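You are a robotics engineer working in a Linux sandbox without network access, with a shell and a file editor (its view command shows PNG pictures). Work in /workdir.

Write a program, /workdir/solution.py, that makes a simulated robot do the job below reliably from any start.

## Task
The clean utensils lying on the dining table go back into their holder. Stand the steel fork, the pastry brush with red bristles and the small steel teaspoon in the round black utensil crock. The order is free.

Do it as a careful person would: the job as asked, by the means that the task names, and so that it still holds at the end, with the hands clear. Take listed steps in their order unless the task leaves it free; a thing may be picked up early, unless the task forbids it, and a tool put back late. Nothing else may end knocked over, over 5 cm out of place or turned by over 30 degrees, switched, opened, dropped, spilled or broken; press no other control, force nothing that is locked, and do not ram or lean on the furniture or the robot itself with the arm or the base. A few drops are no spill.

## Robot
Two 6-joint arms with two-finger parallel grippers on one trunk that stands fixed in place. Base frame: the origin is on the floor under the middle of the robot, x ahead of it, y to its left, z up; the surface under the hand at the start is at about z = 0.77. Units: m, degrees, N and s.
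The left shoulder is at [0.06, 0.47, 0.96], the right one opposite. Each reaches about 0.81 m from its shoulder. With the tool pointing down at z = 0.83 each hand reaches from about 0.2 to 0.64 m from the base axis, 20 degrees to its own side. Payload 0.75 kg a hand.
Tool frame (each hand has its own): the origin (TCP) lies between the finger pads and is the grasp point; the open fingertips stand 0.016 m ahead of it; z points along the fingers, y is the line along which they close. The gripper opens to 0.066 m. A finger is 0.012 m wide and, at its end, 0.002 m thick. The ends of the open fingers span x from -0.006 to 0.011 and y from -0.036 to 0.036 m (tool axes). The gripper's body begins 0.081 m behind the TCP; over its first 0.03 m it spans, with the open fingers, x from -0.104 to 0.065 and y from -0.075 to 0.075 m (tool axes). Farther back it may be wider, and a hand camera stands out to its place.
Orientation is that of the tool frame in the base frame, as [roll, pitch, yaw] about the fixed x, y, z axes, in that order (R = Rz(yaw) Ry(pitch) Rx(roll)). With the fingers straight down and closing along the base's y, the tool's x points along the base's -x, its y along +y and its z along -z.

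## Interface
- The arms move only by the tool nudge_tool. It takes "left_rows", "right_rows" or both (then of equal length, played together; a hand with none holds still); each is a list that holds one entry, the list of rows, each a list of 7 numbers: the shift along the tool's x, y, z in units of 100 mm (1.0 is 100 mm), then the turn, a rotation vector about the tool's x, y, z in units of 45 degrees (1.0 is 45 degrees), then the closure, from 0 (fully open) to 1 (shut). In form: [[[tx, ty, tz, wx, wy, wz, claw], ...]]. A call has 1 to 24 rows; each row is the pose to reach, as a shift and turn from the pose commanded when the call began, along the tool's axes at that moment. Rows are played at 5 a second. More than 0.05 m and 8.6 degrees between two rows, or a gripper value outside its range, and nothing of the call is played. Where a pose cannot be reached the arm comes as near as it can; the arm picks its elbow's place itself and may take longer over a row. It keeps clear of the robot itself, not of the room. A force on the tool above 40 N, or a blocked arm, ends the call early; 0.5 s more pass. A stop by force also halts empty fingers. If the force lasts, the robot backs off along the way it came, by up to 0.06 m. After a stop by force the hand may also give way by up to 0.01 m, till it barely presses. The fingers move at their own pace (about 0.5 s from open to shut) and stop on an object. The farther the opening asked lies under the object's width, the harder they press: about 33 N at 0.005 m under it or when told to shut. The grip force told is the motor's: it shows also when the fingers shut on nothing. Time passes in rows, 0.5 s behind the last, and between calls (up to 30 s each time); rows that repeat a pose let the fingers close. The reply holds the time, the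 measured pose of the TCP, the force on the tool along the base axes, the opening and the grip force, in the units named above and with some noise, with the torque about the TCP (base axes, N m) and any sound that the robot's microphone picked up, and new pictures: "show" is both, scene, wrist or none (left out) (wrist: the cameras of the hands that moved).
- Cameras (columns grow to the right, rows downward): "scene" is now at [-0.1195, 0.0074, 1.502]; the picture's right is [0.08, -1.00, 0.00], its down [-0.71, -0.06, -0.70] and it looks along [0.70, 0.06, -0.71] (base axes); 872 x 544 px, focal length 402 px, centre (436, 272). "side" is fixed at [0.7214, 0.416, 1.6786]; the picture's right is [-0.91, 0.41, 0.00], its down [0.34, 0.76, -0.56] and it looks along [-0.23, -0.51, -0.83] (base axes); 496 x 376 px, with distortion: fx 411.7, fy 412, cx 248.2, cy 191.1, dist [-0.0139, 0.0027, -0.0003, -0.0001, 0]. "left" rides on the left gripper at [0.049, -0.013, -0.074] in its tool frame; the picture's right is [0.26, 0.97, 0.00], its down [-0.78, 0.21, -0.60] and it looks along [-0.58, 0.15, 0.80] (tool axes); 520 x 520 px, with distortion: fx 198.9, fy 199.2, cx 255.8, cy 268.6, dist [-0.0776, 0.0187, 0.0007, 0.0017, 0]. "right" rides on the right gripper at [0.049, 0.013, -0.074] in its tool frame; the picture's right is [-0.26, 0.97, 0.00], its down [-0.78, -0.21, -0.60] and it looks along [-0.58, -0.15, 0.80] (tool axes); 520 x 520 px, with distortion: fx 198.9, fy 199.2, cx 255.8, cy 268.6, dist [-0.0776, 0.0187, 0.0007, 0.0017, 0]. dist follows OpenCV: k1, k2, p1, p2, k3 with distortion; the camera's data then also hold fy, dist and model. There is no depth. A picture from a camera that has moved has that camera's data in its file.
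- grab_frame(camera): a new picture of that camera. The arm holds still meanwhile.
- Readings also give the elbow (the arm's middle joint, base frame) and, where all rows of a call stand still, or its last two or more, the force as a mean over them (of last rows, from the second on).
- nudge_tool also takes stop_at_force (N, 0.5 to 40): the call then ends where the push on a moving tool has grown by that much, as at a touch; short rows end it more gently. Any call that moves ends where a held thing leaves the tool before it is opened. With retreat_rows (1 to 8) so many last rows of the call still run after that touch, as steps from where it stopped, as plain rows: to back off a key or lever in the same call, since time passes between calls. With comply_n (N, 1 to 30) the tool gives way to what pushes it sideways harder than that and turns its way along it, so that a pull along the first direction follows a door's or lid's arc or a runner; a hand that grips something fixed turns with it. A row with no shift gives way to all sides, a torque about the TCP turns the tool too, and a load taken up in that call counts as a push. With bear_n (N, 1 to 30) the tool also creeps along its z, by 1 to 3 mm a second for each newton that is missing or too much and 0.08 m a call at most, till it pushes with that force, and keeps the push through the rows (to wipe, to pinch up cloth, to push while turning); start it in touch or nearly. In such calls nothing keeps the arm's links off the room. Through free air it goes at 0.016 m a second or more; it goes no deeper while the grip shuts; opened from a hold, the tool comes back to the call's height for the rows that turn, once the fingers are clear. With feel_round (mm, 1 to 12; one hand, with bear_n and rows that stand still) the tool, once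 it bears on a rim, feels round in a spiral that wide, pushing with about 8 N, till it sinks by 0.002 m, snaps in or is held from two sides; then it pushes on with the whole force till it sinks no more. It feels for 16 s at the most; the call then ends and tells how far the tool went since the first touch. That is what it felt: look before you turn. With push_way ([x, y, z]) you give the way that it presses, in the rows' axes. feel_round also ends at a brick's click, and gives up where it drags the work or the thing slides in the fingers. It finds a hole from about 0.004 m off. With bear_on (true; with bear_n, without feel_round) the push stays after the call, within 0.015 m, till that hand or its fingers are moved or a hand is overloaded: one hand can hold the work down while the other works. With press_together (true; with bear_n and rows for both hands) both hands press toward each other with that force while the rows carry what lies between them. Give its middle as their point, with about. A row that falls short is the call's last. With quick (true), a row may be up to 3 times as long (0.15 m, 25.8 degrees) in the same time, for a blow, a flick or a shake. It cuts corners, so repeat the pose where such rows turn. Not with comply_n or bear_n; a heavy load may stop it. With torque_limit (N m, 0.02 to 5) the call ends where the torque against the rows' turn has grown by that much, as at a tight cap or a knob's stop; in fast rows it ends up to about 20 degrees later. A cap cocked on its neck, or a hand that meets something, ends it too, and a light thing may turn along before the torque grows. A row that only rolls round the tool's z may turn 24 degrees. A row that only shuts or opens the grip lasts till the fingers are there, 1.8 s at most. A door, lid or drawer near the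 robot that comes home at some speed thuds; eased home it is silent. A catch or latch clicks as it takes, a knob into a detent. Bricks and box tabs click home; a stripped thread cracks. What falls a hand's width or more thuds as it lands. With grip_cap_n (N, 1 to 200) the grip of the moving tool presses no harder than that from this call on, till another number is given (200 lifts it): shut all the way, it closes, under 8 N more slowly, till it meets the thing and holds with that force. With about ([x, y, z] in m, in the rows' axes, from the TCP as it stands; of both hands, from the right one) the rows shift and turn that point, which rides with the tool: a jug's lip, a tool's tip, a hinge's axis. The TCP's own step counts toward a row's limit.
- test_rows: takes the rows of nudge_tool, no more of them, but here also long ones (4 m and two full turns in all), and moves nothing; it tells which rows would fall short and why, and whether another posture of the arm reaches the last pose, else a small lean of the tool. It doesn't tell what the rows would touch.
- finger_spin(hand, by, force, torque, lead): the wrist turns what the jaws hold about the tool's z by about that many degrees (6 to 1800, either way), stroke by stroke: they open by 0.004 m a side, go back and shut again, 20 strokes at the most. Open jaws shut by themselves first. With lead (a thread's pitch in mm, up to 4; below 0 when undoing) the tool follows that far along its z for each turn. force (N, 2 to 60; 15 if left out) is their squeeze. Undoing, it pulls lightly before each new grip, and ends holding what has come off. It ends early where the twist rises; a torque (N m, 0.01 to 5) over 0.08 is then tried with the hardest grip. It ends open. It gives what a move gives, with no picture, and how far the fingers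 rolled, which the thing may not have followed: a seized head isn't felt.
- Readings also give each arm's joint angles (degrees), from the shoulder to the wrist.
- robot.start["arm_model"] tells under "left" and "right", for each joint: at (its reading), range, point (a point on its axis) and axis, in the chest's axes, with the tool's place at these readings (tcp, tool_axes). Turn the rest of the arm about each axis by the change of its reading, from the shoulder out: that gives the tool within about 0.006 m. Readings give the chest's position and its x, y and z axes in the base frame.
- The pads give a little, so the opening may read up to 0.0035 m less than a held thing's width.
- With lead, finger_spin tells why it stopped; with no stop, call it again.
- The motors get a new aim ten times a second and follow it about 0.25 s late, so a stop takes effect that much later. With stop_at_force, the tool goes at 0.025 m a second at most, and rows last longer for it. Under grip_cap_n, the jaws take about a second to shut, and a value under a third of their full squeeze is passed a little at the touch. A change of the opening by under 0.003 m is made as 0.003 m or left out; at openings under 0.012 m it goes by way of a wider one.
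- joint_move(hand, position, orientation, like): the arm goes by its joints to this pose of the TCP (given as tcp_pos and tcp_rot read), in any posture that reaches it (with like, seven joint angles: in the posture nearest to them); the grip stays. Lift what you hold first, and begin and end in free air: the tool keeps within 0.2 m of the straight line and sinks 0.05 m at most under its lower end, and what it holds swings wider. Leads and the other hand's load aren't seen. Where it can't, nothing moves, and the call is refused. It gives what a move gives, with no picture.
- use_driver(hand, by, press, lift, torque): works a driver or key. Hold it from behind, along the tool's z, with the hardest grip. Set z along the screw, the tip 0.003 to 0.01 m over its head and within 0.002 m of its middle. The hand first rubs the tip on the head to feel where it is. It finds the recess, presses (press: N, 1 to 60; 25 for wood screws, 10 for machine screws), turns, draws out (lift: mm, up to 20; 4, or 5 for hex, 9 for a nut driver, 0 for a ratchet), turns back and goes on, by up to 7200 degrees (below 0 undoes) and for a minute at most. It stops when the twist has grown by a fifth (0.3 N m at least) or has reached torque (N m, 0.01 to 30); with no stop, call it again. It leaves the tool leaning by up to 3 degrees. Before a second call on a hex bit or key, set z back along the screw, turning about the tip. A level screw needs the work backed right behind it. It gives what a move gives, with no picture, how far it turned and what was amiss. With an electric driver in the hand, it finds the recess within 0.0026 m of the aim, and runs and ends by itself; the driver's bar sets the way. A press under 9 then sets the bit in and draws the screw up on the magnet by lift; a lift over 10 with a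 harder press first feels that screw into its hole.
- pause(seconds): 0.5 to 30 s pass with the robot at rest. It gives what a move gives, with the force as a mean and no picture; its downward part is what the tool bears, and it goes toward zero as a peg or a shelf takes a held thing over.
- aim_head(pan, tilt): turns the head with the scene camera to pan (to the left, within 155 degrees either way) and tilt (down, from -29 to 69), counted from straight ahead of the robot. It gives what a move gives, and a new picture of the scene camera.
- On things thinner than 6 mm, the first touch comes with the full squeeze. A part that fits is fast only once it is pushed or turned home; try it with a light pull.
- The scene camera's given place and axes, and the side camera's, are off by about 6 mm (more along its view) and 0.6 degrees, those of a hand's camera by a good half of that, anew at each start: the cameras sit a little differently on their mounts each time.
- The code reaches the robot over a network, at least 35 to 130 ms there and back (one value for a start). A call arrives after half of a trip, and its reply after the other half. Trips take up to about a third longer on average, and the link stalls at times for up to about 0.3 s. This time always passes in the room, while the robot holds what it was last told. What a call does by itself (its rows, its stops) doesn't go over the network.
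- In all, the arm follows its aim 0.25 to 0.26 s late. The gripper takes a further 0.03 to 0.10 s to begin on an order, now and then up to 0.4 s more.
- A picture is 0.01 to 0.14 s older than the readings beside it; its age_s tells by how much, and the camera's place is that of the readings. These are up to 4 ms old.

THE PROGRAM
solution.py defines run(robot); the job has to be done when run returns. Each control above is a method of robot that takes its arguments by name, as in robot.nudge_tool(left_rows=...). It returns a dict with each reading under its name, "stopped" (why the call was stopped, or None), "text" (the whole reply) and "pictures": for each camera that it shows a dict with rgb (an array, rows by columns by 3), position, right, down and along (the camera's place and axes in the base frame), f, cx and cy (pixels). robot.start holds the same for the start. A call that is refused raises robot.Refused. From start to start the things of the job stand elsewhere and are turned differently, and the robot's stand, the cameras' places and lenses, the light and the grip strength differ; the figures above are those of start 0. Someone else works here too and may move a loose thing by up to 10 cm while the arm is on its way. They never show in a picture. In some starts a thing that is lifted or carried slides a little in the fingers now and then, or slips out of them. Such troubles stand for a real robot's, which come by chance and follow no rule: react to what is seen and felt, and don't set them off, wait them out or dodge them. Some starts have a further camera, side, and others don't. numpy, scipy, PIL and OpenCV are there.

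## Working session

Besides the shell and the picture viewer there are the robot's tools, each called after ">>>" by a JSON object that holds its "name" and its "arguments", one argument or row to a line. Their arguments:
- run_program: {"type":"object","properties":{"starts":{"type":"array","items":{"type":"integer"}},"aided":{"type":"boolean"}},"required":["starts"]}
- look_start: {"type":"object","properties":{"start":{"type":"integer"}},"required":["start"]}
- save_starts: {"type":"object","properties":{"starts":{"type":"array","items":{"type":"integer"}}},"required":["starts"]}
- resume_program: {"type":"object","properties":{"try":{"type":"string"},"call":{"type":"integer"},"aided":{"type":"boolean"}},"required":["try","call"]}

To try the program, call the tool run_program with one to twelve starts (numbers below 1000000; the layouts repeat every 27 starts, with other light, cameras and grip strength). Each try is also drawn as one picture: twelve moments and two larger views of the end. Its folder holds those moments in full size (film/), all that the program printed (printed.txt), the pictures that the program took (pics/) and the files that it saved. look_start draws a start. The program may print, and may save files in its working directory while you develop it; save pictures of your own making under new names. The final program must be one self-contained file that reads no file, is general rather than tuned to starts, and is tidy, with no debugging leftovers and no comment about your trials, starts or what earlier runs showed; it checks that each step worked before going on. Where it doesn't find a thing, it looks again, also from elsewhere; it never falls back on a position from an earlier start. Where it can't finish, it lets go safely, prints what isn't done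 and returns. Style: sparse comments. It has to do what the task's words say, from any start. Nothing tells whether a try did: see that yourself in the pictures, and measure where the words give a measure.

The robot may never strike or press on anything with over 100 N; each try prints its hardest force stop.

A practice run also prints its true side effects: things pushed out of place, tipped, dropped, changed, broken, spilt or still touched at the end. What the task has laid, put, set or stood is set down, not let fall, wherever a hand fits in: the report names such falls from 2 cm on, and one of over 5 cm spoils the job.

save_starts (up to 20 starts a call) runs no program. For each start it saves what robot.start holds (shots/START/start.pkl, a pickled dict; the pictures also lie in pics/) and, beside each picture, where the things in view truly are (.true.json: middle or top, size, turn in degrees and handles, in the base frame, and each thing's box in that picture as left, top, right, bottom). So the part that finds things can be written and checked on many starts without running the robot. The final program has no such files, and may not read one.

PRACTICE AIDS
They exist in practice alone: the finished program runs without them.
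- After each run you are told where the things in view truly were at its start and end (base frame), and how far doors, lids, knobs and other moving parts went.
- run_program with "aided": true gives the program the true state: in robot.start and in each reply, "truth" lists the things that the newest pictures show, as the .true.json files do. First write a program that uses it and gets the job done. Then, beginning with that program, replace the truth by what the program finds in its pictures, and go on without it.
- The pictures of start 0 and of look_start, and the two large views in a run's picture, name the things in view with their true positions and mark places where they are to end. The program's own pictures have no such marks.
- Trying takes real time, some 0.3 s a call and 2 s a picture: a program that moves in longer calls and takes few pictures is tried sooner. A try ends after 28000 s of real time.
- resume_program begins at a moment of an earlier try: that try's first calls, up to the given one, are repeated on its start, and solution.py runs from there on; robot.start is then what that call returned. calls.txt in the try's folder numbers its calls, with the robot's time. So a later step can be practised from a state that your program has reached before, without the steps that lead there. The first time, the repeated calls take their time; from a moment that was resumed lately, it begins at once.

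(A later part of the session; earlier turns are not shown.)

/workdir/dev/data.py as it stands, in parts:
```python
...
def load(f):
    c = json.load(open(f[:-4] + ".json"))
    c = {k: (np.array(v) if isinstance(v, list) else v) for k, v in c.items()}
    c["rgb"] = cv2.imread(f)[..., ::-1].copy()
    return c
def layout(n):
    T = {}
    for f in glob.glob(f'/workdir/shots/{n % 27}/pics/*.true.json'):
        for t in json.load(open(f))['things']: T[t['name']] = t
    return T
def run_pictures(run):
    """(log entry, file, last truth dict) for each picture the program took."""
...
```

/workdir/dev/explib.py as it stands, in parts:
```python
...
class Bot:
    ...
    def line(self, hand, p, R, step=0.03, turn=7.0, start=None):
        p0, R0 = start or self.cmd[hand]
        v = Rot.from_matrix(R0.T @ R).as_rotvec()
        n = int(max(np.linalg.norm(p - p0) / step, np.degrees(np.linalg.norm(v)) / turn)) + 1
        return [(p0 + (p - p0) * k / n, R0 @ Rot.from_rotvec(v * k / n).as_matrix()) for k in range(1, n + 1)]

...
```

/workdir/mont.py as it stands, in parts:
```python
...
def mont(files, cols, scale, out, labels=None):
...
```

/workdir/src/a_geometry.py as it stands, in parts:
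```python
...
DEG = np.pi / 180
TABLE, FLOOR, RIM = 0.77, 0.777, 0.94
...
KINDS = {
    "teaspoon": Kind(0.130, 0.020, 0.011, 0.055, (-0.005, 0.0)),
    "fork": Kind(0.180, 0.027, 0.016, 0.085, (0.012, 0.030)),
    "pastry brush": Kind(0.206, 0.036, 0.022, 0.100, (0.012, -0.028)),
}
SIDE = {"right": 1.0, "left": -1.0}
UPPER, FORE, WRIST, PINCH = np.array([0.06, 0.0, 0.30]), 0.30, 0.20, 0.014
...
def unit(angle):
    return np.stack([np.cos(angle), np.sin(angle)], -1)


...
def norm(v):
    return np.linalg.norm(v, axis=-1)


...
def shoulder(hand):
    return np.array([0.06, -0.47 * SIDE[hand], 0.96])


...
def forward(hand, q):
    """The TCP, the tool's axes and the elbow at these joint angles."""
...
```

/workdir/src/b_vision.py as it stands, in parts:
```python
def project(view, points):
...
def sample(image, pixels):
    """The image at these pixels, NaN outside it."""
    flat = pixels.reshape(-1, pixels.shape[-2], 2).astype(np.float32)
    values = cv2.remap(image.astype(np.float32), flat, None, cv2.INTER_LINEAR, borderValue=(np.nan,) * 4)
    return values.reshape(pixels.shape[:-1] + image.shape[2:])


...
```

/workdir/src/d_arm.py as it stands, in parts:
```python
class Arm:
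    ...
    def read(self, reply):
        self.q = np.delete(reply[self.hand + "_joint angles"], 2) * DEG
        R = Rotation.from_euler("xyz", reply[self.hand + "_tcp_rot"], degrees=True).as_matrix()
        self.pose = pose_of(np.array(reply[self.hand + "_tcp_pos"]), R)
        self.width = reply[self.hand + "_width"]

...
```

```bash
cd /workdir; cat src/e_job.py dev/aided.py dev/harness.py dev/data.py dev/lib.py dev/tr.sh dev/hist.py
```

```text
class Job:
    def __init__(self, robot):
        self.robot = robot
        self.arms = {hand: Arm(robot, hand) for hand in SIDE}
        self.todo = list(KINDS)
        self.room = None

    def picture(self, camera):
        return self.robot.grab_frame(camera=camera)["pictures"][camera]

    def travel(self, arm, goal, load=None, pace=1.0):
        arm.move(route(self.room, arm.hand, arm.pose, goal, max(arm.opening, arm.width), load), pace)

    def park(self, arm):
        pose = np.array([0.27, -0.45 * SIDE[arm.hand], 1.12, 0, 0, 0])
        if norm(arm.pose[:3] - pose[:3]) > 0.02:
            if self.room:
                self.travel(arm, pose)
            arm.rest_at(pose)

    def survey(self):
        for arm in self.arms.values():
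            self.park(arm)
        view = self.robot.aim_head(pan=0, tilt=47)["pictures"]["scene"]
        self.room = room = self.room or Room(find_table(view), None, None)
        room.crock, room.bottle = find_crock(view), find_bottle(view, room)
        room.lying = {name: find_utensil(view, name) for name in self.todo}
        for name in list(self.todo):
            if room.lying[name] is None or norm(room.lying[name].middle - room.crock) < 0.07:
                self.todo.remove(name)
                del room.lying[name]

    def regrasp(self, name, grasp, at_end):
        """Look at the utensil with the hand's camera and fit the grasp to what is seen."""
        seen = find_utensil(self.picture(grasp.hand), name)
        if seen is None:
            raise Trouble(f"the {name} is not where it was")
        self.room.lying[name] = seen
        options = grasps(self.room, grasp.hand, name, seen, at_end)
        if not options:
            raise Trouble(f"the {name} is out of reach")
        return min(options, key=lambda g: g.cost + np.abs(wrap(g.pose[3:] - grasp.pose[3:])).sum() / (8 * DEG))

    def pick(self, name, grasp, at_end):
        arm = self.arms[grasp.hand]
        arm.opening = FULL_OPENING
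        self.travel(arm, grasp.pose + 0.09 * UP)
        grasp = self.regrasp(name, grasp, at_end)
        arm.opening = GRASP_OPENING
        arm.move([grasp.pose + 0.05 * UP, grasp.pose + 0.025 * UP], 0.4)
        grasp = self.regrasp(name, grasp, at_end)
        arm.settle(grasp.pose + 0.02 * UP)
        arm.touch_down(grasp.pose)
        self.picture(grasp.hand)
        arm.grip(0)
        self.check_held(arm, name)
        return grasp

    def check_held(self, arm, name):
        if arm.width < 0.004:
            raise Trouble(f"the {name} is not in the fingers")

    def relay(self, name, grasp, taker):
        arm = self.arms[grasp.hand]
        grasp = self.pick(name, grasp, False)
        goal = staging(self.room, name, grasp, taker)[1]
        load = load_points(arm.pose, grasp.ahead * np.append(unit(arm.pose[3]), 0), -grasp.inset, KINDS[name].length - grasp.inset)
        arm.move([arm.pose + 0.035 * UP], 0.4)
        self.picture(grasp.hand)
        self.travel(arm, goal + 0.035 * UP, load, 0.6)
        self.check_held(arm, name)
        self.picture(grasp.hand)
        arm.touch_down(goal)
        arm.grip(GRASP_OPENING)
        arm.move([arm.pose + 0.06 * UP], 0.5)

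    def stand(self, name, grasp):
        arm, room = self.arms[grasp.hand], self.room
        grasp = self.pick(name, grasp, True)
        drop = KINDS[name].length - grasp.inset
        knots = hoist(room, name, grasp, release_pose(room, arm.hand, name, grasp.inset).hang)[1]
        arm.grip(0, 2)
        arm.move(knots, 0.5)
        self.picture(arm.hand)
        arm.grip(0)
        self.check_held(arm, name)
        self.picture(arm.hand)
        hang, load = arm.pose[4], load_points(arm.pose, -UP[:3], 0, drop)
        heading = bearing(arm.hand, room.crock)
        self.travel(arm, poses(room.crock - 0.16 * unit(heading), RIM + 0.035 + drop, heading, hang), load, 0.8)
        room.crock = find_crock(self.picture(arm.hand))
        release = release_pose(room, arm.hand, name, grasp.inset, hang)
        entry = entry_poses(arm.hand, release, drop)
        arm.move([entry[0]], 0.6)
        arm.move(entry[1:6], 0.5)
        room.crock = find_crock(self.picture(arm.hand))
        arm.move(entry[6:], 0.25, False)
        self.check_held(arm, name)
        self.picture(arm.hand)
        arm.grip(RELEASE_OPENING)
        self.todo.remove(name)
        room.filled |= name != "teaspoon"
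        arm.move(entry[-2:2:-1], 0.5)
        self.picture(arm.hand)

    def step(self):
        room, name = self.room, self.todo[0]
        taker = min(SIDE, key=lambda hand: norm(room.crock - shoulder(hand)[:2]))
        grasp = end_grasp(room, taker, name, room.lying[name])
        if grasp and grasp.cost < EASY_GRASP:
            return self.stand(name, grasp)
        options = [g for hand in SIDE for g in grasps(room, hand, name, room.lying[name], False)]
        self.relay(name, min(options, key=lambda g: g.cost), taker)

    def recover(self):
        for arm in self.arms.values():
            if arm.opening < FULL_OPENING and arm.pose[0] > 0.29:
                arm.grip(max(arm.opening, RELEASE_OPENING))
                arm.move([arm.pose + 0.05 * UP], 0.5)


def run(robot):
    job = Job(robot)
    for _ in range(12):
        job.survey()
        if not job.todo:
            break
        try:
            job.step()
        except Trouble as trouble:
            print(job.todo[0], trouble)
            job.recover()


def _things(view):
    t = view["truth"]
    return {x["name"]: x for x in (t["things"] if isinstance(t, dict) else t)}


def find_crock(view):
    return np.array(_things(view)["utensil crock"]["centre"][:2])


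def find_utensil(view, name):
    t = _things(view).get(name)
    return t and Lying(np.array(t["centre"][:2]), t["yaw"] * DEG, 1.0)


import pickle, time, traceback
_TRACE = open("trace.txt", "w")
_LOG = []


def trace(*a):
    print(*a, file=_TRACE, flush=True)


class _Proxy:
    Refused = None

    def __init__(self, robot):
        self._r, self.start, self.Refused, self.n = robot, robot.start, robot.Refused, 0
        self.job = None

    def __getattr__(self, name):
        def call(**kw):
            t = time.time()
            r = getattr(self._r, name)(**kw)
            self.n += 1
            stack = [f.name for f in traceback.extract_stack()[:-1]]
            where = ">".join(stack[stack.index("run") + 1:]) if "run" in stack else ""
            where = where.replace("run>", "").replace(">sweep>play", "").replace("step>", "")
            arms = {h: dict(aim=a.aim, way=a.way.copy(), bias=a.bias.copy(), opening=a.opening) for h, a in _JOB[0].arms.items()}
            for v in r.get("pictures", {}).values():
                v["truth"] = r.get("truth")
            _LOG.append(dict(n=self.n, name=name, where=where, kw=kw, arms=arms, todo=list(_JOB[0].todo), reply={k: v for k, v in r.items() if k != "pictures"}))
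            hand = "left" if "left_rows" in kw else "right" if "right_rows" in kw else kw.get("hand")
            if hand:
                R = Rotation.from_euler("xyz", r[hand + "_tcp_rot"], degrees=True).as_matrix()
                p = pose_of(np.array(r[hand + "_tcp_pos"]), R)
                trace(self.n, where, hand[0], "t%.0f" % r["clock"], "rows", len(kw.get(hand + "_rows", [[]])[0]), "[%.4f %.4f %.4f] h%.0f t%.1f l%.1f" % (*p[:3], *p[3:] / DEG),
                      "F%.0f" % norm(np.array(r[hand + "_wrist_force"])), "w%.4f g%.0f" % (r[hand + "_width"], r[hand + "_grip_force"]),
                      r["stopped"] or "", r.get("sound", ""), "%.1fs" % (time.time() - t))
            else:
                T = r.get("truth") or []
                T = T["things"] if isinstance(T, dict) else T
                trace(self.n, where, name, kw, "; ".join("%s %s y%.0f z%s" % (x["name"][:5], x["centre"], x["yaw"], x["foot_top_z"]) for x in T if x["name"] in _JOB[0].todo[:1] or not _JOB[0].todo), "%.1fs" % (time.time() - t))
            return r
        return call


_JOB, _run, _init, _move = [], run, Job.__init__, Arm.move


def _job_init(self, robot):
    _init(self, robot)
    _JOB.append(self)


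def _logged_move(self, knots, *a, **k):
    _move(self, knots, *a, **k)
    q = inverse(self.hand, np.array(knots[-1]))
    e = (self.pose - pose_of(*forward(self.hand, q)[:2]))
    _LOG[-1].update(goal=q, end_aim=self.aim, hand=self.hand)
    trace("      miss mm", np.round(e[:3] * 1000, 1), "deg", np.round(wrap(e[3:]) / DEG, 1))


Job.__init__, Arm.move = _job_init, _logged_move


def run(robot):
    try:
        _run(_Proxy(robot))
    finally:
        pickle.dump(_LOG, open("log.pkl", "wb"))
import json, glob, pickle, cv2, numpy as np
def load(f):
    c = json.load(open(f[:-4] + ".json"))
    c = {k: (np.array(v) if isinstance(v, list) else v) for k, v in c.items()}
    c["rgb"] = cv2.imread(f)[..., ::-1].copy()
    return c
def layout(n):
    T = {}
    for f in glob.glob(f'/workdir/shots/{n % 27}/pics/*.true.json'):
        for t in json.load(open(f))['things']: T[t['name']] = t
    return T
def run_pictures(run):
    """(log entry, file, last truth dict) for each picture the program took."""
    import os
    L = pickle.load(open(run + '/log.pkl', 'rb'))
    files = sorted(f for f in glob.glob(run + '/pics/*.png') if not os.path.basename(f).startswith('000'))
    shots = [e for e in L if e['name'] in ('grab_frame', 'aim_head')]
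    out = []
    for e, f in zip(shots, files):
        cam = e['kw'].get('camera', 'scene')
        assert f.endswith(cam + '.png'), (f, cam)
        T = e['reply'].get('truth') or []
        T = T['things'] if isinstance(T, dict) else T
        prev = [x for x in L[:e['n']] if 'left_tcp_pos' in x['reply']]
        out.append(dict(e, file=f, cam=cam, truth={t['name']: t for t in T}, state=prev[-1]['reply'] if prev else None))
    return out
import sys; sys.path[:0]=['/workdir','/workdir/dev']
from data import *
from mont import mont
for _f in ('a_geometry','b_vision','c_plan'):
    exec(compile(open(f'/workdir/src/{_f}.py').read(),_f,'exec'))
def scene_files():
    import re
    out=[(int(re.search(r'start(\d+)',f).group(1)),f) for f in sorted(glob.glob('/workdir/runs/010_start*/pics/003_scene.png'))]
    return out+[(n,f'/workdir/shots/{n}/pics/000_scene.png') for n in range(40)]
def draw(im,view,pts,col,closed=True):
    cv2.polylines(im,[np.round(project(view,pts)*8).astype(np.int32)],closed,col,1,cv2.LINE_AA,3)
def ring(c,r,z): return np.column_stack([c+r*unit(np.linspace(0,6.283,40)),np.full(40,z)])
#!/bin/sh
# usage: tr.sh run from to
awk -v a=$2 -v b=$3 '/^[0-9]/{n=$1} n>=a&&n<=b' /workdir/runs/$1/trace.txt | sed -e 's/_logged_move>move/mv/; s/picture grab_frame {.camera.: .\(.\)[a-z]*.}/pic-\1/; s/; the commanded pose.*//; s/ *[0-9.]*s$//; s/(the readings.*//; s/rows /r/' | awk '/^ /{printf " miss%s", substr($0,14); next} {printf "\n%s", $0} END{print ""}' | sed -e 's/deg.*//; s/  */ /g' | cut -c1-175
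import pickle,sys,numpy as np,glob
for r in sys.argv[1:]:
    L=pickle.load(open(r+'/log.pkl','rb')); print(r); last={}
    crock=None
    for e in L:
        T=e['reply'].get('truth') or []
        T=T['things'] if isinstance(T,dict) else T
        T={t['name']:t for t in T}
        if 'utensil crock' in T: crock=np.array(T['utensil crock']['centre'][:2])
        for n,t in T.items():
            if n=='utensil crock' or crock is None or 'mustard' in n: continue
            d=np.array(t['centre'][:2])-crock
            if np.linalg.norm(d)<0.07 and t['centre'][2]<0.92:
                key=tuple(t['centre'])
                if n in last and np.linalg.norm(np.subtract(key,last[n]))<0.003: continue
                last[n]=key
                a=np.arctan2(crock[1]+0.47,crock[0]-0.06); u=np.array([np.cos(a),np.sin(a)])
                h=t['foot_top_z'][1]-t['foot_top_z'][0]
                print('   ',e['n'],e['where'][:22],n[:5],'rad %.3f lat %.3f'%(d@u,d@[-u[1],u[0]]),'z',t['foot_top_z'],'lean %.0f'%np.degrees(np.arccos(min(1,h/t['size'][0]))),'yaw %.0f'%((t['yaw']-np.degrees(a)+180)%360-180), 'tilt',t['tilt'])
```

View /workdir/start0/pics/000_scene.png

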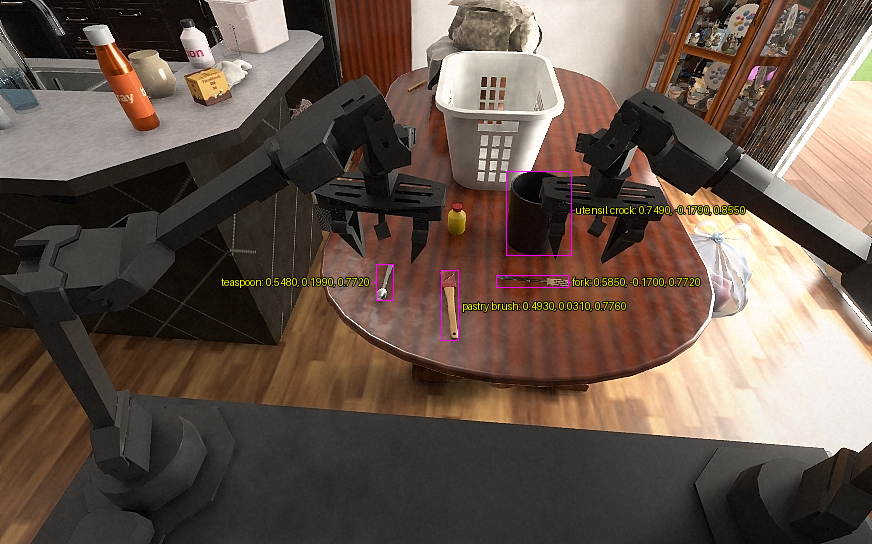

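```bash
cd /workdir; cat mont.py; ls runs/013_start120 runs/013_start120/film; cat runs/013_start120/printed.txt; cat shots/3/pics/000_scene.true.json | head -80; python3 - <<'E'
import sys; sys.path[:0]=['/workdir/dev']
from data import *
for n in range(27):
    T=layout(n); c=np.array(T['utensil crock']['centre'][:2])
    s=' '.join('%s(%.2f,%.2f,%4.0f)'%(k[:1],*T[k]['centre'][:2],T[k]['yaw']) for k in ('teaspoon','fork','pastry brush') if k in T)
    b=[v for k,v in T.items() if 'mustard' in k]
    print(n,'crock %.2f %.2f'%tuple(c),'rR %.3f rL %.3f'%(np.hypot(c[0]-.06,c[1]+.47),np.hypot(c[0]-.06,c[1]-.47)),s, b and np.round(b[0]['centre'][:2],2))
E
```

```text
import sys, cv2, numpy as np
def mont(files, cols, scale, out, labels=None):
    ims=[]
    for k,f in enumerate(files):
        im=cv2.imread(f) if isinstance(f,str) else f
        im=cv2.resize(im,None,fx=scale,fy=scale,interpolation=cv2.INTER_AREA if scale<1 else cv2.INTER_CUBIC)
        if labels: cv2.putText(im,str(labels[k]),(5,20),0,0.6,(0,255,0),2)
        ims.append(im)
    h=max(i.shape[0] for i in ims); w=max(i.shape[1] for i in ims)
    rows=(len(ims)+cols-1)//cols
    M=np.zeros((rows*h,cols*w,3),np.uint8)
    for k,im in enumerate(ims):
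        M[k//cols*h:k//cols*h+im.shape[0],k%cols*w:k%cols*w+im.shape[1]]=im
    cv2.imwrite(out,M)
runs/013_start120:
calls.txt
film
film.png
log.pkl
pics
printed.txt
solution.py
trace.txt

runs/013_start120/film:
00_0s.png
01_25s.png
02_49s.png
03_85s.png
04_112s.png
05_144s.png
06_180s.png
07_218s.png
08_263s.png
09_333s.png
10_393s.png
11_442s.png
teaspoon stopped in row 17 (right hand): the force on the tool passed its limit at 40 N (the readings are from after the stop); the commanded pose is now the measured one
fork stopped in row 13 (right hand): the force on the tool passed its limit at 40 N (the readings are from after the stop); the commanded pose is now the measured one
fork stopped in row 11 (left hand): the held thing left the tool; the commanded pose is now the measured one
pastry brush stopped in row 7 (left hand): the held thing left the tool; the commanded pose is now the measured one
pastry brush stopped in row 15 (right hand): the force on the tool passed its limit at 40 N (the readings are from after the stop); the commanded pose is now the measured one
{"time_s": 0.0, "things": [{"name": "teaspoon", "centre": [0.576, 0.291, 0.772], "size": [0.13, 0.02, 0.005], "yaw": -2.0, "tilt": 0, "foot_top_z": [0.77, 0.775], "box": [326, 240, 346, 280]}, {"name": "utensil crock", "centre": [0.647, -0.264, 0.855], "size": [0.15, 0.15, 0.17], "yaw": 171.0, "tilt": 0, "foot_top_z": [0.77, 0.94], "box": [537, 181, 608, 269]}, {"name": "pastry brush", "centre": [0.488, 0.145, 0.776], "size": [0.206, 0.036, 0.011], "yaw": -37.0, "tilt": 0, "foot_top_z": [0.77, 0.781], "handles": [[0.457, 0.168, 0.775]], "box": [355, 259, 427, 320]}, {"name": "fork", "centre": [0.617, -0.044, 0.772], "size": [0.18, 0.027, 0.005], "yaw": -154.0, "tilt": 0, "foot_top_z": [0.77, 0.775], "box":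 [458, 230, 497, 280]}]}0 crock 0.75 -0.18 rR 0.748 rL 0.947 t(0.55,0.20, 177) f(0.58,-0.17, -93) p(0.49,0.03,   8) []
1 crock 0.69 -0.26 rR 0.669 rL 0.966 t(0.56,0.19,   0) f(0.46,-0.10, 177) p(0.62,0.06,-180) []
2 crock 0.77 -0.23 rR 0.752 rL 0.998 t(0.43,0.15, 123) f(0.50,-0.08, 159) p(0.62,0.09,  38) []
3 crock 0.65 -0.26 rR 0.622 rL 0.940 t(0.58,0.29,  -2) f(0.62,-0.04,-154) p(0.49,0.14, -37) []
4 crock 0.61 -0.21 rR 0.607 rL 0.874 t(0.43,0.23,  73) f(0.38,-0.15,-148) p(0.41,0.09, 167) []
5 crock 0.59 -0.20 rR 0.601 rL 0.854 t(0.66,0.37,-102) f(0.64,0.12,-152) p(0.43,0.23,  75) []
6 crock 0.72 -0.26 rR 0.696 rL 0.985 t(0.66,0.21, -67) f(0.41,-0.03,  86) p(0.62,0.07, 160) []
7 crock 0.62 -0.31 rR 0.580 rL 0.958 t(0.50,0.11, 125) f(0.47,-0.11, -25) p(0.55,0.01, 176) []
8 crock 0.69 -0.08 rR 0.743 rL 0.834 t(0.58,0.23, -16) f(0.46,-0.09,  96) p(0.55,0.07, -96) []
9 crock 0.70 -0.19 rR 0.694 rL 0.918 t(0.62,0.30, -56) f(0.43,-0.04,  16) p(0.51,0.10,   8) []
10 crock 0.53 -0.23 rR 0.526 rL 0.844 t(0.48,0.27,  56) f(0.44,-0.06,  10) p(0.56,0.08,  64) []
11 crock 0.46 -0.15 rR 0.512 rL 0.734 t(0.41,0.14,-172) f(0.46,-0.02, 177) p(0.44,0.06,  -2) []
12 crock 0.61 -0.06 rR 0.691 rL 0.763 t(0.69,0.25,  55) f(0.41,0.12,-176) p(0.49,0.21, -27) []
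13 crock 0.59 -0.27 rR 0.572 rL 0.909 t(0.55,0.22,  21) f(0.61,-0.06,-153) p(0.65,0.11,-161) []
14 crock 0.59 -0.32 rR 0.547 rL 0.952 t(0.53,0.15,-173) f(0.59,-0.15,  16) p(0.43,-0.03, -32) []
15 crock 0.52 -0.36 rR 0.470 rL 0.944 t(0.54,0.10,  86) f(0.43,-0.15, -89) p(0.61,-0.04, 177) []
16 crock 0.74 -0.22 rR 0.725 rL 0.970 t(0.49,0.23,   1) f(0.45,0.07,  69) p(0.68,0.14, 156) []
17 crock 0.66 -0.14 rR 0.685 rL 0.850 t(0.71,0.31,  71) f(0.47,0.01,  67) p(0.48,0.15, 172) []
18 crock 0.57 -0.06 rR 0.655 rL 0.738 t(0.64,0.18, -58) f(0.53,0.08, 180) p(0.46,0.15,  16) []
19 crock 0.57 -0.28 rR 0.543 rL 0.909 t(0.67,0.32,  -2) f(0.46,-0.03, 121) p(0.57,0.13, 168) []
20 crock 0.58 -0.16 rR 0.610 rL 0.816 t(0.49,0.23, 156) f(0.61,0.04,-172) p(0.60,0.10, 180) []
21 crock 0.72 -0.25 rR 0.695 rL 0.975 t(0.62,0.26, -73) f(0.55,-0.08, 180) p(0.47,0.04,  16) []
22 crock 0.49 -0.19 rR 0.515 rL 0.784 t(0.52,0.27, -32) f(0.43,-0.05,   6) p(0.63,0.11,-165) []
23 crock 0.74 -0.28 rR 0.709 rL 1.019 t(0.58,0.14, 150) f(0.55,-0.20,  99) p(0.49,-0.04, 177) []
24 crock 0.71 -0.17 rR 0.718 rL 0.913 t(0.53,0.25,-152) f(0.65,0.08,  74) p(0.49,0.12,  -4) []
25 crock 0.56 -0.38 rR 0.505 rL 0.983 t(0.56,0.17,  76) f(0.48,-0.18,  10) p(0.54,-0.07, -27) []
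26 crock 0.55 -0.21 rR 0.553 rL 0.839 t(0.44,0.28, -12) f(0.37,-0.05,  71) p(0.44,0.13,-179) []
```

```bash
cd /workdir; for r in runs/013_*; do echo $r; grep -n "passed its limit\|blocked" $r/trace.txt | cut -c1-150; done; python3 - <<'E'
import pickle,glob,numpy as np
np.set_printoptions(precision=1,suppress=True,linewidth=200)
for r in sorted(glob.glob('runs/013_*')):
    L=pickle.load(open(r+'/log.pkl','rb'))
    for i,e in enumerate(L):
        s=e['reply'].get('stopped')
        if s and 'limit' in s:
            h='left' if 'left_rows' in e['kw'] else 'right'
            print(r,e['n'],e['where'],h,s[:20],len(e['kw'][h+'_rows'][0]))
            for k in (i-1,i):
                rp=L[k]['reply']
                if h+'_tcp_pos' in rp: print('    ',rp[h+'_tcp_pos'],rp[h+'_wrist_force'],rp[h+'_torque'],np.array(rp[h+'_joint angles']))
E
```

```text
runs/013_start108
runs/013_start112
runs/013_start113
254:186 stand>grip>play r t294 rows 3 [0.4590 -0.0102 0.9532] h49 t14.5 l-0.8 F2 w0.0109 g33 stopped in row 3 (right hand): the force on the tool pass
330:243 stand>_logged_move>move r t383 rows 11 [0.6140 -0.2166 0.9659] h27 t15.1 l-0.2 F35 w0.0213 g0 stopped in row 5 (right hand): the force on the 
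runs/013_start114
runs/013_start119
runs/013_start120
64:49 stand>_logged_move>move r t94 rows 20 [0.4801 0.0675 0.9069] h60 t29.8 l-0.1 F34 w0.0118 g3 stopped in row 17 (right hand): the force on the too
110:82 stand>_logged_move>move r t149 rows 13 [0.6002 -0.0678 1.0221] h37 t37.2 l-0.1 F28 w0.0218 g0 stopped in row 13 (right hand): the force on the 
313:229 stand>_logged_move>move r t383 rows 15 [0.4669 0.0942 0.9658] h55 t37.7 l-0.1 F37 w0.0174 g4 stopped in row 15 (right hand): the force on the 
runs/013_start125
runs/013_start132
99:71 relay>pick>touch_down>_logged_move>move l t123 rows 5 [0.6569 0.0906 0.8007] h-66 t41.4 l1.4 F26 w0.0320 g0 stopped in row 5 (left hand): the fo
113:81 relay>pick>settle>_logged_move>move l t143 rows 3 [0.6560 0.0900 0.8086] h-66 t40.9 l0.5 F2 w0.0320 g0 stopped in row 3 (left hand): the force 
runs/013_start113 186 stand>grip>play right stopped in row 3 (ri 3
     [0.4566, -0.0127, 0.9668] [1.1, 1.4, 0.1] [-0.15, 0.04, 0.0] [49.3 46.1  0.  37.3 -0.8 82.2 -0.1]
runs/013_start113 243 stand>_logged_move>move right stopped in row 5 (ri 11
     [0.6144, -0.2165, 0.9751] [-32.7, -15.6, -10.5] [0.13, -0.28, 0.02] [24.4 47.9  0.  32.2  0.7 85.  -2.8]
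     [0.6107, -0.2182, 0.9794] [-30.7, -15.0, -8.8] [0.03, 0.13, 0.02] [24.4 46.   0.  35.1  0.5 83.9 -2.7]
runs/013_start120 49 stand>_logged_move>move right stopped in row 17 (r 20
     [0.4499, 0.0224, 0.9174] [10.8, 11.2, 5.7] [-0.18, 0.29, 0.14] [ 46.4  54.7   0.   31.8  16.7  79.7 -50.2]
     [0.4766, 0.0615, 0.919] [-22.0, -25.8, -4.5] [0.16, -0.24, -0.02] [ 50.6  53.8   0.   35.6   5.1  61.2 -10.6]
runs/013_start120 82 stand>_logged_move>move right stopped in row 13 (r 13
     [0.6048, -0.0632, 0.9175] [-21.2, -16.1, -4.9] [0.25, -0.18, 0.02] [36.8 55.7  0.  32.1 -0.1 62.6 -0.1]
     [0.5934, -0.0728, 1.0333] [-21.1, -16.0, -9.9] [0.28, -0.19, 0.0] [36.7 43.5  0.  35.7 -0.1 63.7  0. ]
runs/013_start120 229 stand>_logged_move>move right stopped in row 15 (r 15
     [0.4511, 0.0634, 0.9213] [-3.9, -6.6, -6.4] [0.24, -0.05, 0.03] [ 52.5  55.3   0.   30.7   4.4  69.9 -11. ]
     [0.4619, 0.0872, 0.9769] [-21.4, -28.8, -7.2] [0.17, -0.22, -0.04] [54.1 49.1  0.  36.3  0.5 56.9 -0.9]
runs/013_start132 71 relay>pick>touch_down>_logged_move>move left stopped in row 5 (le 5
     [0.6497, 0.101, 0.8068] [-29.3, 13.3, 4.7] [-0.09, -0.37, 0.2] [ 25.1  66.9   0.   35.4  33.2  50.1 -56.4]
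     [0.6529, 0.099, 0.8112] [-24.1, 10.7, 2.0] [-0.1, -0.37, 0.19] [ 25.1  66.8   0.   35.2  33.9  49.1 -57.6]
runs/013_start132 81 relay>pick>settle>_logged_move>move left stopped in row 3 (le 3
     [0.6522, 0.0983, 0.8192] [-1.7, 0.4, 1.2] [0.05, -0.08, 0.0] [ 25.2  66.6   0.   33.7  32.7  51.  -55.1]
```

```bash
cd /workdir; cat runs/013_start114/printed.txt | cut -c1-120; dev/tr.sh 013_start114 120 175
```

```text
teaspoon stopped in row 14 (right hand): the held thing left the tool; the commanded pose is now the measured one
teaspoon stopped in row 12 (right hand): the held thing left the tool; the commanded pose is now the measured one
teaspoon stopped in row 16 (right hand): the held thing left the tool; the commanded pose is now the measured one
pastry brush the pastry brush is not in the fingers
pastry brush the pastry brush is not in the fingers
pastry brush the pastry brush is not in the fingers
pastry brush the pastry brush is not in the fingers
pastry brush the pastry brush is not in the fingers
pastry brush the pastry brush is not in the fingers

120 survey aim_head {'pan': 0, 'tilt': 47} fork [0.415, -0.026, 0.772] y86 z[0.77, 0.775]
121 stand>pick>travel>mv r t198 r19 [0.4113 -0.1000 0.8617] h86 t-5.3 l-0.0 F24 w0.0659 g0 miss [ 1.5 0.6 -0.9] 
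122 stand>pick>regrasp>pic-r fork [0.415, -0.026, 0.772] y86 z[0.77, 0.775]
123 stand>pick>mv r t200 r8 [0.4103 -0.1006 0.7995] h86 t-4.8 l-0.2 F7 w0.0321 g0 miss [ 0.5 -0. 2. ] 
124 stand>pick>regrasp>pic-r fork [0.415, -0.026, 0.772] y86 z[0.77, 0.775]
125 stand>pick>settle>mv r t202 r2 [0.4105 -0.1004 0.7929] h86 t-4.7 l-0.3 F8 w0.0321 g0 miss [0.7 0.1 0.4] 
126 stand>pick>touch_down>mv r t203 r4 [0.4092 -0.1021 0.7762] h86 t-5.0 l0.0 F9 w0.0321 g0 miss [-0.6 -1.5 -0.4] 
127 stand>pick>touch_down r t204 r3 [0.4088 -0.1027 0.7722] h86 t-5.2 l0.1 F7 w0.0319 g0
128 stand>pick>touch_down r t205 r3 [0.4090 -0.1027 0.7721] h86 t-5.2 l0.1 F13 w0.0316 g0
129 stand>pick>touch_down r t206 r2 [0.4088 -0.1027 0.7721] h86 t-5.3 l0.1 F8 w0.0319 g0
130 stand>pick>pic-r fork [0.415, -0.026, 0.772] y86 z[0.77, 0.775]
131 stand>pick>grip>play r t208 r3 [0.4093 -0.1034 0.7718] h86 t-5.4 l0.0 F5 w0.0109 g33
132 stand>grip>play r t209 r3 [0.4089 -0.1034 0.7718] h86 t-5.4 l0.0 F7 w0.0118 g4
133 stand>mv r t213 r21 [0.4288 -0.0387 0.9613] h83 t3.6 l-0.2 F35 w0.0118 g3
134 stand>mv r t218 r21 [0.4293 -0.0429 0.9556] h49 t39.4 l-0.0 F20 w0.0118 g3 miss [-0.5 -2.3 -3.4] 
135 stand>pic-r fork [0.434, -0.04, 0.862] y62 z[0.772, 0.952]
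136 stand>grip>play r t219 r3 [0.4290 -0.0431 0.9558] h49 t39.5 l-0.2 F19 w0.0108 g33
137 stand>pic-r fork [0.434, -0.041, 0.862] y60 z[0.772, 0.952]
138 stand>travel>mv r t223 r17 [0.5675 -0.3038 1.1349] h18 t39.2 l0.2 F23 w0.0108 g33 miss [-3.1 2.9 -4.1] 
139 stand>pic-r fork [0.572, -0.301, 1.04] y34 z[0.95, 1.13]
140 stand>mv r t226 r10 [0.6937 -0.2353 1.1340] h18 t50.8 l0.1 F35 w0.0108 g33 miss [-0.4 0.4 -1.8] 
141 stand>mv r t229 r13 [0.7151 -0.2303 1.0103] h18 t42.6 l-0.1 F12 w0.0108 g33 miss [-0.6 -1.5 -4.6] 
142 stand>pic-r fork [0.726, -0.228, 0.915] y27 z[0.826, 1.005]
143 stand>mv r t233 r14 [0.7285 -0.2273 1.0008] h18 t45.6 l-0.0 F33 w0.0108 g33 miss [ 4.6 -1.1 59.8] 
144 stand>pic-r fork [0.731, -0.227, 0.905] y40 z[0.815, 0.995]
145 stand>grip>play r t234 r3 [0.7265 -0.2276 0.9759] h18 t43.1 l-0.1 F6 w0.0218 g0
146 stand>mv r t237 r12 [0.7078 -0.2300 1.0654] h18 t46.0 l-0.1 F37 w0.0218 g0 miss [0.2 1.5 1.7] 
147 stand>pic-r pastr [0.621, 0.066, 0.776] y160 z[0.77, 0.781]
148 survey>park>travel>mv r t241 r19 [0.2675 -0.4508 1.1221] h-0 t1.2 l0.1 F12 w0.0218 g0 miss [-2.5 -0.8 2.1] 
149 survey>park>rest_at r t242 r0 [0.2688 -0.4506 1.1191] h-0 t0.1 l0.0 F4 w0.0218 g0
150 survey aim_head {'pan': 0, 'tilt': 47} pastr [0.621, 0.066, 0.776] y160 z[0.77, 0.781]
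151 relay>pick>travel>mv l t248 r22 [0.6077 0.0724 0.8641] h-20 t29.9 l0.5 F29 w0.0658 g0 miss [-0.1 1.6 -0.7] 
152 relay>pick>regrasp>pic-l pastr [0.621, 0.066, 0.776] y160 z[0.77, 0.781]
153 relay>pick>mv l t251 r8 [0.6058 0.0701 0.7969] h-20 t29.6 l0.1 F16 w0.0318 g0 miss [-2. -0.7 -2.8] 
154 relay>pick>regrasp>pic-l pastr [0.621, 0.066, 0.776] y160 z[0.77, 0.781]
155 relay>pick>settle>mv l t252 r2 [0.6076 0.0735 0.7932] h-20 t29.8 l0.0 F9 w0.0318 g0 miss [-0.2 2.8 -1.6] 
156 relay>pick>settle>mv l t253 r3 [0.6076 0.0730 0.7931] h-20 t29.9 l0.0 F24 w0.0318 g0 miss [-0.3 2.2 -1.7] 
157 relay>pick>settle>mv l t254 r2 [0.6084 0.0721 0.7952] h-20 t30.1 l0.0 F25 w0.0318 g0 miss [0.6 1.3 0.5] 
158 relay>pick>touch_down>mv l t255 r4 [0.6109 0.0696 0.7872] h-20 t30.7 l-0.2 F14 w0.0318 g0 miss [ 3.1 -1.2 8.4] 
159 relay>pick>touch_down l t257 r3 [0.6105 0.0692 0.7825] h-20 t30.7 l-0.2 F23 w0.0319 g0
160 relay>pick>touch_down l t258 r3 [0.6116 0.0685 0.7822] h-20 t31.1 l-0.2 F26 w0.0319 g0
161 relay>pick>touch_down l t259 r2 [0.6117 0.0686 0.7822] h-20 t31.2 l-0.0 F11 w0.0316 g0
162 relay>pick>pic-l pastr [0.621, 0.066, 0.776] y160 z[0.77, 0.781]
163 relay>pick>grip>play l t260 r3 [0.6133 0.0706 0.7830] h-20 t31.3 l0.3 F9 w0.0000 g26
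164 recover>grip>play l t262 r3 [0.6135 0.0703 0.7834] h-20 t31.4 l0.3 F14 w0.0220 g0
165 recover>mv l t264 r8 [0.6135 0.0708 0.8353] h-20 t31.5 l0.4 F10 w0.0220 g0 miss [0. 0.5 1.9] 
166 survey>park>travel>mv l t269 r22 [0.2699 0.4481 1.1238] h-0 t1.1 l-0.2 F8 w0.0220 g0 miss [-0.1 -1.9 3.8] 
167 survey>park>rest_at l t270 r0 [0.2696 0.4500 1.1213] h-0 t0.4 l-0.1 F6 w0.0220 g0
168 survey aim_head {'pan': 0, 'tilt': 47} pastr [0.62, 0.058, 0.776] y162 z[0.77, 0.781]
169 relay>pick>travel>mv l t276 r22 [0.6062 0.0669 0.8659] h-18 t29.6 l0.1 F32 w0.0659 g0 miss [-0.5 4.6 1.2] 
170 relay>pick>regrasp>pic-l pastr [0.62, 0.058, 0.776] y162 z[0.77, 0.781]
171 relay>pick>mv l t278 r8 [0.6048 0.0628 0.7954] h-18 t29.5 l0.1 F8 w0.0321 g0 miss [-1.9 0.4 -4.3] 
172 relay>pick>regrasp>pic-l pastr [0.62, 0.058, 0.776] y162 z[0.77, 0.781]
173 relay>pick>touch_down>mv l t280 r5 [0.6057 0.0611 0.7818] h-18 t30.0 l-0.2 F21 w0.0322 g1 miss [-0.9 -1.2 3. ] 
174 relay>pick>touch_down l t281 r3 [0.6074 0.0600 0.7816] h-18 t30.3 l-0.3 F19 w0.0323 g1
175 relay>pick>touch_down l t282 r2 [0.6077 0.0599 0.7817] h-18 t30.3 l-0.1 F15 w0.0321 g0
```

```bash
cd /workdir; cat > tmp/f1.py <<'E'
exec(open('/workdir/dev/lib.py').read())
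import matplotlib; 
E
python3 -c "import matplotlib; print(matplotlib.__version__)"; python3 - <<'E'
exec(open('/workdir/dev/lib.py').read())
np.set_printoptions(precision=2,suppress=True,linewidth=200)
rows=[]
for r in sorted(glob.glob('runs/013_*')):
    L=pickle.load(open(r+'/log.pkl','rb'))
    for e in L:
        for h in SIDE:
            if h+'_rows' in e['kw'] and 'touch' not in e['where']:
                rp=e['reply']; q=np.delete(rp[h+'_joint angles'],2)*DEG
                tcp,R,el=forward(h,q); w=norm(tcp-WRIST*R[:,2]-shoulder(h))
                rows.append((q[2]/DEG,w,norm(np.array(rp[h+'_wrist_force'])),q[4]/DEG))
A=np.array(rows)
for a,b in zip([20,30,33,36,40,45,50,60,80],[30,33,36,40,45,50,60,80,180]):
    m=(A[:,0]>=a)&(A[:,0]<b)
    if m.any(): print(a,b,m.sum(),'reach %.3f'%A[m,1].mean(),np.percentile(A[m,2],[50,90,99,100]))
for a,b in zip([0,20,30,40,60],[20,30,40,60,130]):
    m=(A[:,3]>=a)&(A[:,3]<b)&(A[:,0]>45)
    if m.any(): print('pitch',a,b,m.sum(),np.percentile(A[m,2],[50,90,99,100]))
E
```

```text
20 30 19 reach 0.599 [10.77 30.24 35.41 35.84]
30 33 77 reach 0.596 [25.09 35.22 38.07 38.37]
33 36 50 reach 0.594 [23.35 34.88 37.2  37.23]
36 40 71 reach 0.590 [11.9  33.38 38.21 39.56]
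40 45 66 reach 0.584 [12.69 33.11 37.02 38.98]
45 50 67 reach 0.575 [10.5  30.41 34.29 34.63]
50 60 200 reach 0.561 [11.07 28.15 31.28 33.12]
60 80 183 reach 0.533 [10.36 23.87 27.84 29.39]
80 180 138 reach 0.448 [10.52 17.99 20.57 20.9 ]
pitch 20 30 7 [19.58 23.01 25.86 26.17]
pitch 30 40 13 [12.93 28.38 29.97 30.07]
pitch 40 60 184 [10.11 26.98 33.24 34.63]
pitch 60 130 384 [10.45 25.67 30.59 34.11]Traceback (most recent call last):
  File "<string>", line 1, in <module>
    import matplotlib; print(matplotlib.__version__)
    ^^^^^^^^^^^^^^^^^
ModuleNotFoundError: No module named 'matplotlib'
```

```bash
cd /workdir; cat runs/013_start125/printed.txt | cut -c1-120; grep -n "w0.0000" runs/013_start125/trace.txt runs/013_start132/trace.txt | cut -c1-140
```

```text
teaspoon the teaspoon is not in the fingers
teaspoon the teaspoon is not in the fingers
pastry brush the pastry brush is not in the fingers
pastry brush stopped in row 9 (right hand): the held thing left the tool; the commanded pose is now the measured one
runs/013_start125/trace.txt:21:15 relay>pick>grip>play l t22 rows 3 [0.7074 0.2981 0.7789] h31 t35.7 l-0.3 F22 w0.0000 g25   3.1s
runs/013_start125/trace.txt:44:32 relay>pick>grip>play l t52 rows 3 [0.7014 0.3146 0.7743] h-151 t-30.2 l-0.3 F9 w0.0000 g26   3.2s
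runs/013_start125/trace.txt:183:134 relay>pick>grip>play l t235 rows 3 [0.4784 0.1496 0.7807] h-8 t-4.6 l-0.0 F8 w0.0000 g25   3.8s
runs/013_start125/trace.txt:252:185 stand>_logged_move>move r t324 rows 11 [0.6686 -0.1608 1.0466] h29 t42.1 l0.1 F4 w0.0000 g26 stopped in 
runs/013_start132/trace.txt:138:98 relay>pick>grip>play l t168 rows 3 [0.6517 0.0754 0.7876] h-57 t41.0 l0.2 F18 w0.0000 g18   3.3s
```

```bash
cd /workdir; dev/tr.sh 013_start125 4 33; python3 - <<'E'
exec(open('/workdir/dev/lib.py').read())
ims=[];lab=[]
for run,ns in (('013_start125',(14,31,133)),('013_start132',(97,)),('013_start114',(162,130))):
    for p in run_pictures('runs/'+run):
        if p['n'] in ns:
            ims.append(cv2.imread(p['file'])[100:380,120:400]); lab.append(run[-3:]+' %d'%p['n'])
mont(ims,3,1.8,'tmp/m.png',lab)
E
```

```text
4 relay>pick>travel>mv l t10 r20 [0.7080 0.2992 0.8610] h30 t35.2 l0.4 F14 w0.0660 g0 miss [ 0.7 -0.9 -4.1] 
5 relay>pick>regrasp>pic-l teasp [0.708, 0.308, 0.772] y71 z[0.77, 0.775]
6 relay>pick>mv l t13 r8 [0.7054 0.3033 0.7933] h31 t35.2 l0.5 F6 w0.0320 g0 miss [-2. 3.2 -6.8] 
7 relay>pick>regrasp>pic-l teasp [0.708, 0.308, 0.772] y71 z[0.77, 0.775]
8 relay>pick>settle>mv l t14 r2 [0.7038 0.3017 0.7897] h31 t34.1 l0.1 F22 w0.0320 g0 miss [-3.5 1.6 -5.4] 
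9 relay>pick>settle>mv l t15 r3 [0.7050 0.3016 0.7925] h31 t34.7 l0.7 F8 w0.0320 g0 miss [-2.4 1.5 -2.6] 
10 relay>pick>settle>mv l t16 r3 [0.7091 0.2985 0.7952] h31 t35.2 l-0.2 F28 w0.0320 g0 miss [ 1.7 -1.6 0.1] 
11 relay>pick>touch_down>mv l t18 r6 [0.7061 0.2982 0.7785] h31 t35.0 l-0.1 F8 w0.0320 g0 miss [-1.2 -1.9 -0.5] 
12 relay>pick>touch_down l t20 r3 [0.7071 0.2985 0.7783] h31 t35.3 l-0.3 F13 w0.0318 g0
13 relay>pick>touch_down l t20 r2 [0.7071 0.2987 0.7781] h31 t35.4 l-0.3 F26 w0.0321 g0
14 relay>pick>pic-l teasp [0.709, 0.308, 0.772] y71 z[0.77, 0.775]
15 relay>pick>grip>play l t22 r3 [0.7074 0.2981 0.7789] h31 t35.7 l-0.3 F22 w0.0000 g25
16 recover>grip>play l t24 r3 [0.7072 0.2973 0.7793] h31 t35.5 l-0.2 F11 w0.0218 g0
17 recover>mv l t26 r8 [0.7056 0.2966 0.8238] h31 t34.9 l0.2 F9 w0.0220 g0 miss [-1.7 -0.7 -5.5] 
18 survey>park>travel>mv l t31 r21 [0.2665 0.4501 1.1192] h0 t0.3 l0.0 F10 w0.0220 g0 miss [-3.5 0.1 -0.8] 
19 survey>park>rest_at l t32 r0 [0.2680 0.4503 1.1183] h0 t-0.2 l0.0 F7 w0.0220 g0
20 survey aim_head {'pan': 0, 'tilt': 47} teasp [0.703, 0.321, 0.772] y69 z[0.77, 0.775]
21 relay>pick>travel>mv l t37 r20 [0.4354 0.3905 1.0208] h-92 t-18.2 l-0.4 F16 w0.0657 g0
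22 relay>pick>travel>mv l t42 r20 [0.7036 0.3133 0.8630] h-151 t-30.0 l0.1 F18 w0.0657 g0 miss [ 1.6 0.2 -1.8] 
23 relay>pick>regrasp>pic-l teasp [0.703, 0.321, 0.772] y69 z[0.77, 0.775]
24 relay>pick>mv l t44 r7 [0.7008 0.3117 0.7999] h-151 t-30.0 l-0.1 F5 w0.0317 g0 miss [-1.2 -1.4 0.1] 
25 relay>pick>regrasp>pic-l teasp [0.703, 0.321, 0.772] y69 z[0.77, 0.775]
26 relay>pick>settle>mv l t46 r3 [0.7015 0.3126 0.7962] h-151 t-30.1 l0.1 F10 w0.0317 g0 miss [-0.6 -0.5 1.5] 
27 relay>pick>touch_down>mv l t47 r5 [0.7007 0.3136 0.7786] h-151 t-29.9 l-0.2 F7 w0.0317 g0 miss [-1.3 0.5 -0.2] 
28 relay>pick>touch_down l t48 r3 [0.7001 0.3140 0.7722] h-151 t-29.7 l-0.3 F20 w0.0317 g0
29 relay>pick>touch_down l t50 r3 [0.7006 0.3138 0.7723] h-151 t-29.9 l-0.2 F18 w0.0319 g1
30 relay>pick>touch_down l t51 r2 [0.7005 0.3141 0.7722] h-151 t-29.9 l-0.3 F8 w0.0318 g0
31 relay>pick>pic-l teasp [0.703, 0.321, 0.772] y69 z[0.77, 0.775]
32 relay>pick>grip>play l t52 r3 [0.7014 0.3146 0.7743] h-151 t-30.2 l-0.3 F9 w0.0000 g26
33 recover>grip>play l t54 r3 [0.7019 0.3132 0.7742] h-151 t-30.4 l0.0 F24 w0.0219 g0
```

View /workdir/tmp/m.png

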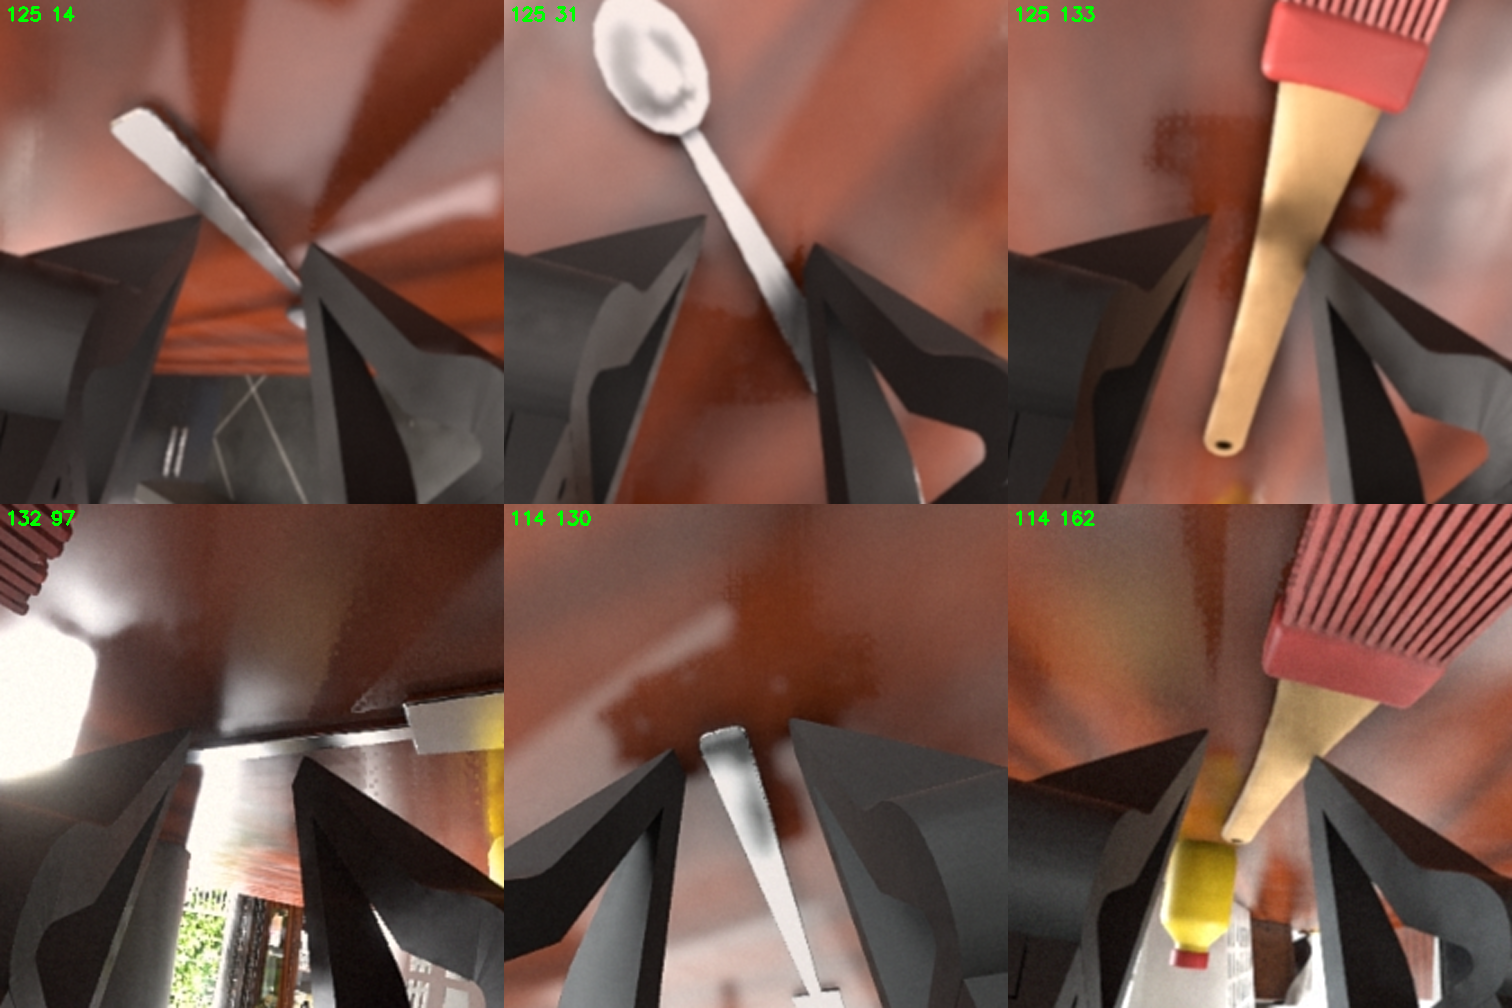

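```bash
cd /workdir; python3 - <<'E'
exec(open('/workdir/dev/lib.py').read())
out={k:[] for k in KINDS}
for run in sorted(glob.glob('runs/013_*')):
    for p in run_pictures(run):
        if p['cam']!='scene' and 'regrasp' in p['where']:
            name=p['todo'][0]; v=load(p['file']); t=p['truth'].get(name)
            if t and v['along'][2]<-0.75 and v['position'][2]>0.9: out[name].append((run,p['n'],v,t))
ims=[]
for name,l in out.items():
    print(name,len(l))
    for run,n,v,t in l[:4]:
        a=t['yaw']*DEG; s,w=np.meshgrid(np.arange(-0.125,0.125,0.0004),np.arange(-0.04,0.04,0.0004))
        P=np.array(t['centre'][:2])+s[...,None]*unit(a)+w[...,None]*unit(a+np.pi/2)
        im=np.nan_to_num(sample(v['rgb'],project(v,np.insert(P,2,TABLE+0.003,-1)))).astype(np.uint8)[...,::-1].copy()
        for k in range(0,625,25): cv2.line(im,(k,0),(k,6),(0,255,0))
        ims.append(im)
mont(ims,2,1,'tmp/m.png')
E
```

```text
teaspoon 23
fork 22
pastry brush 11
```

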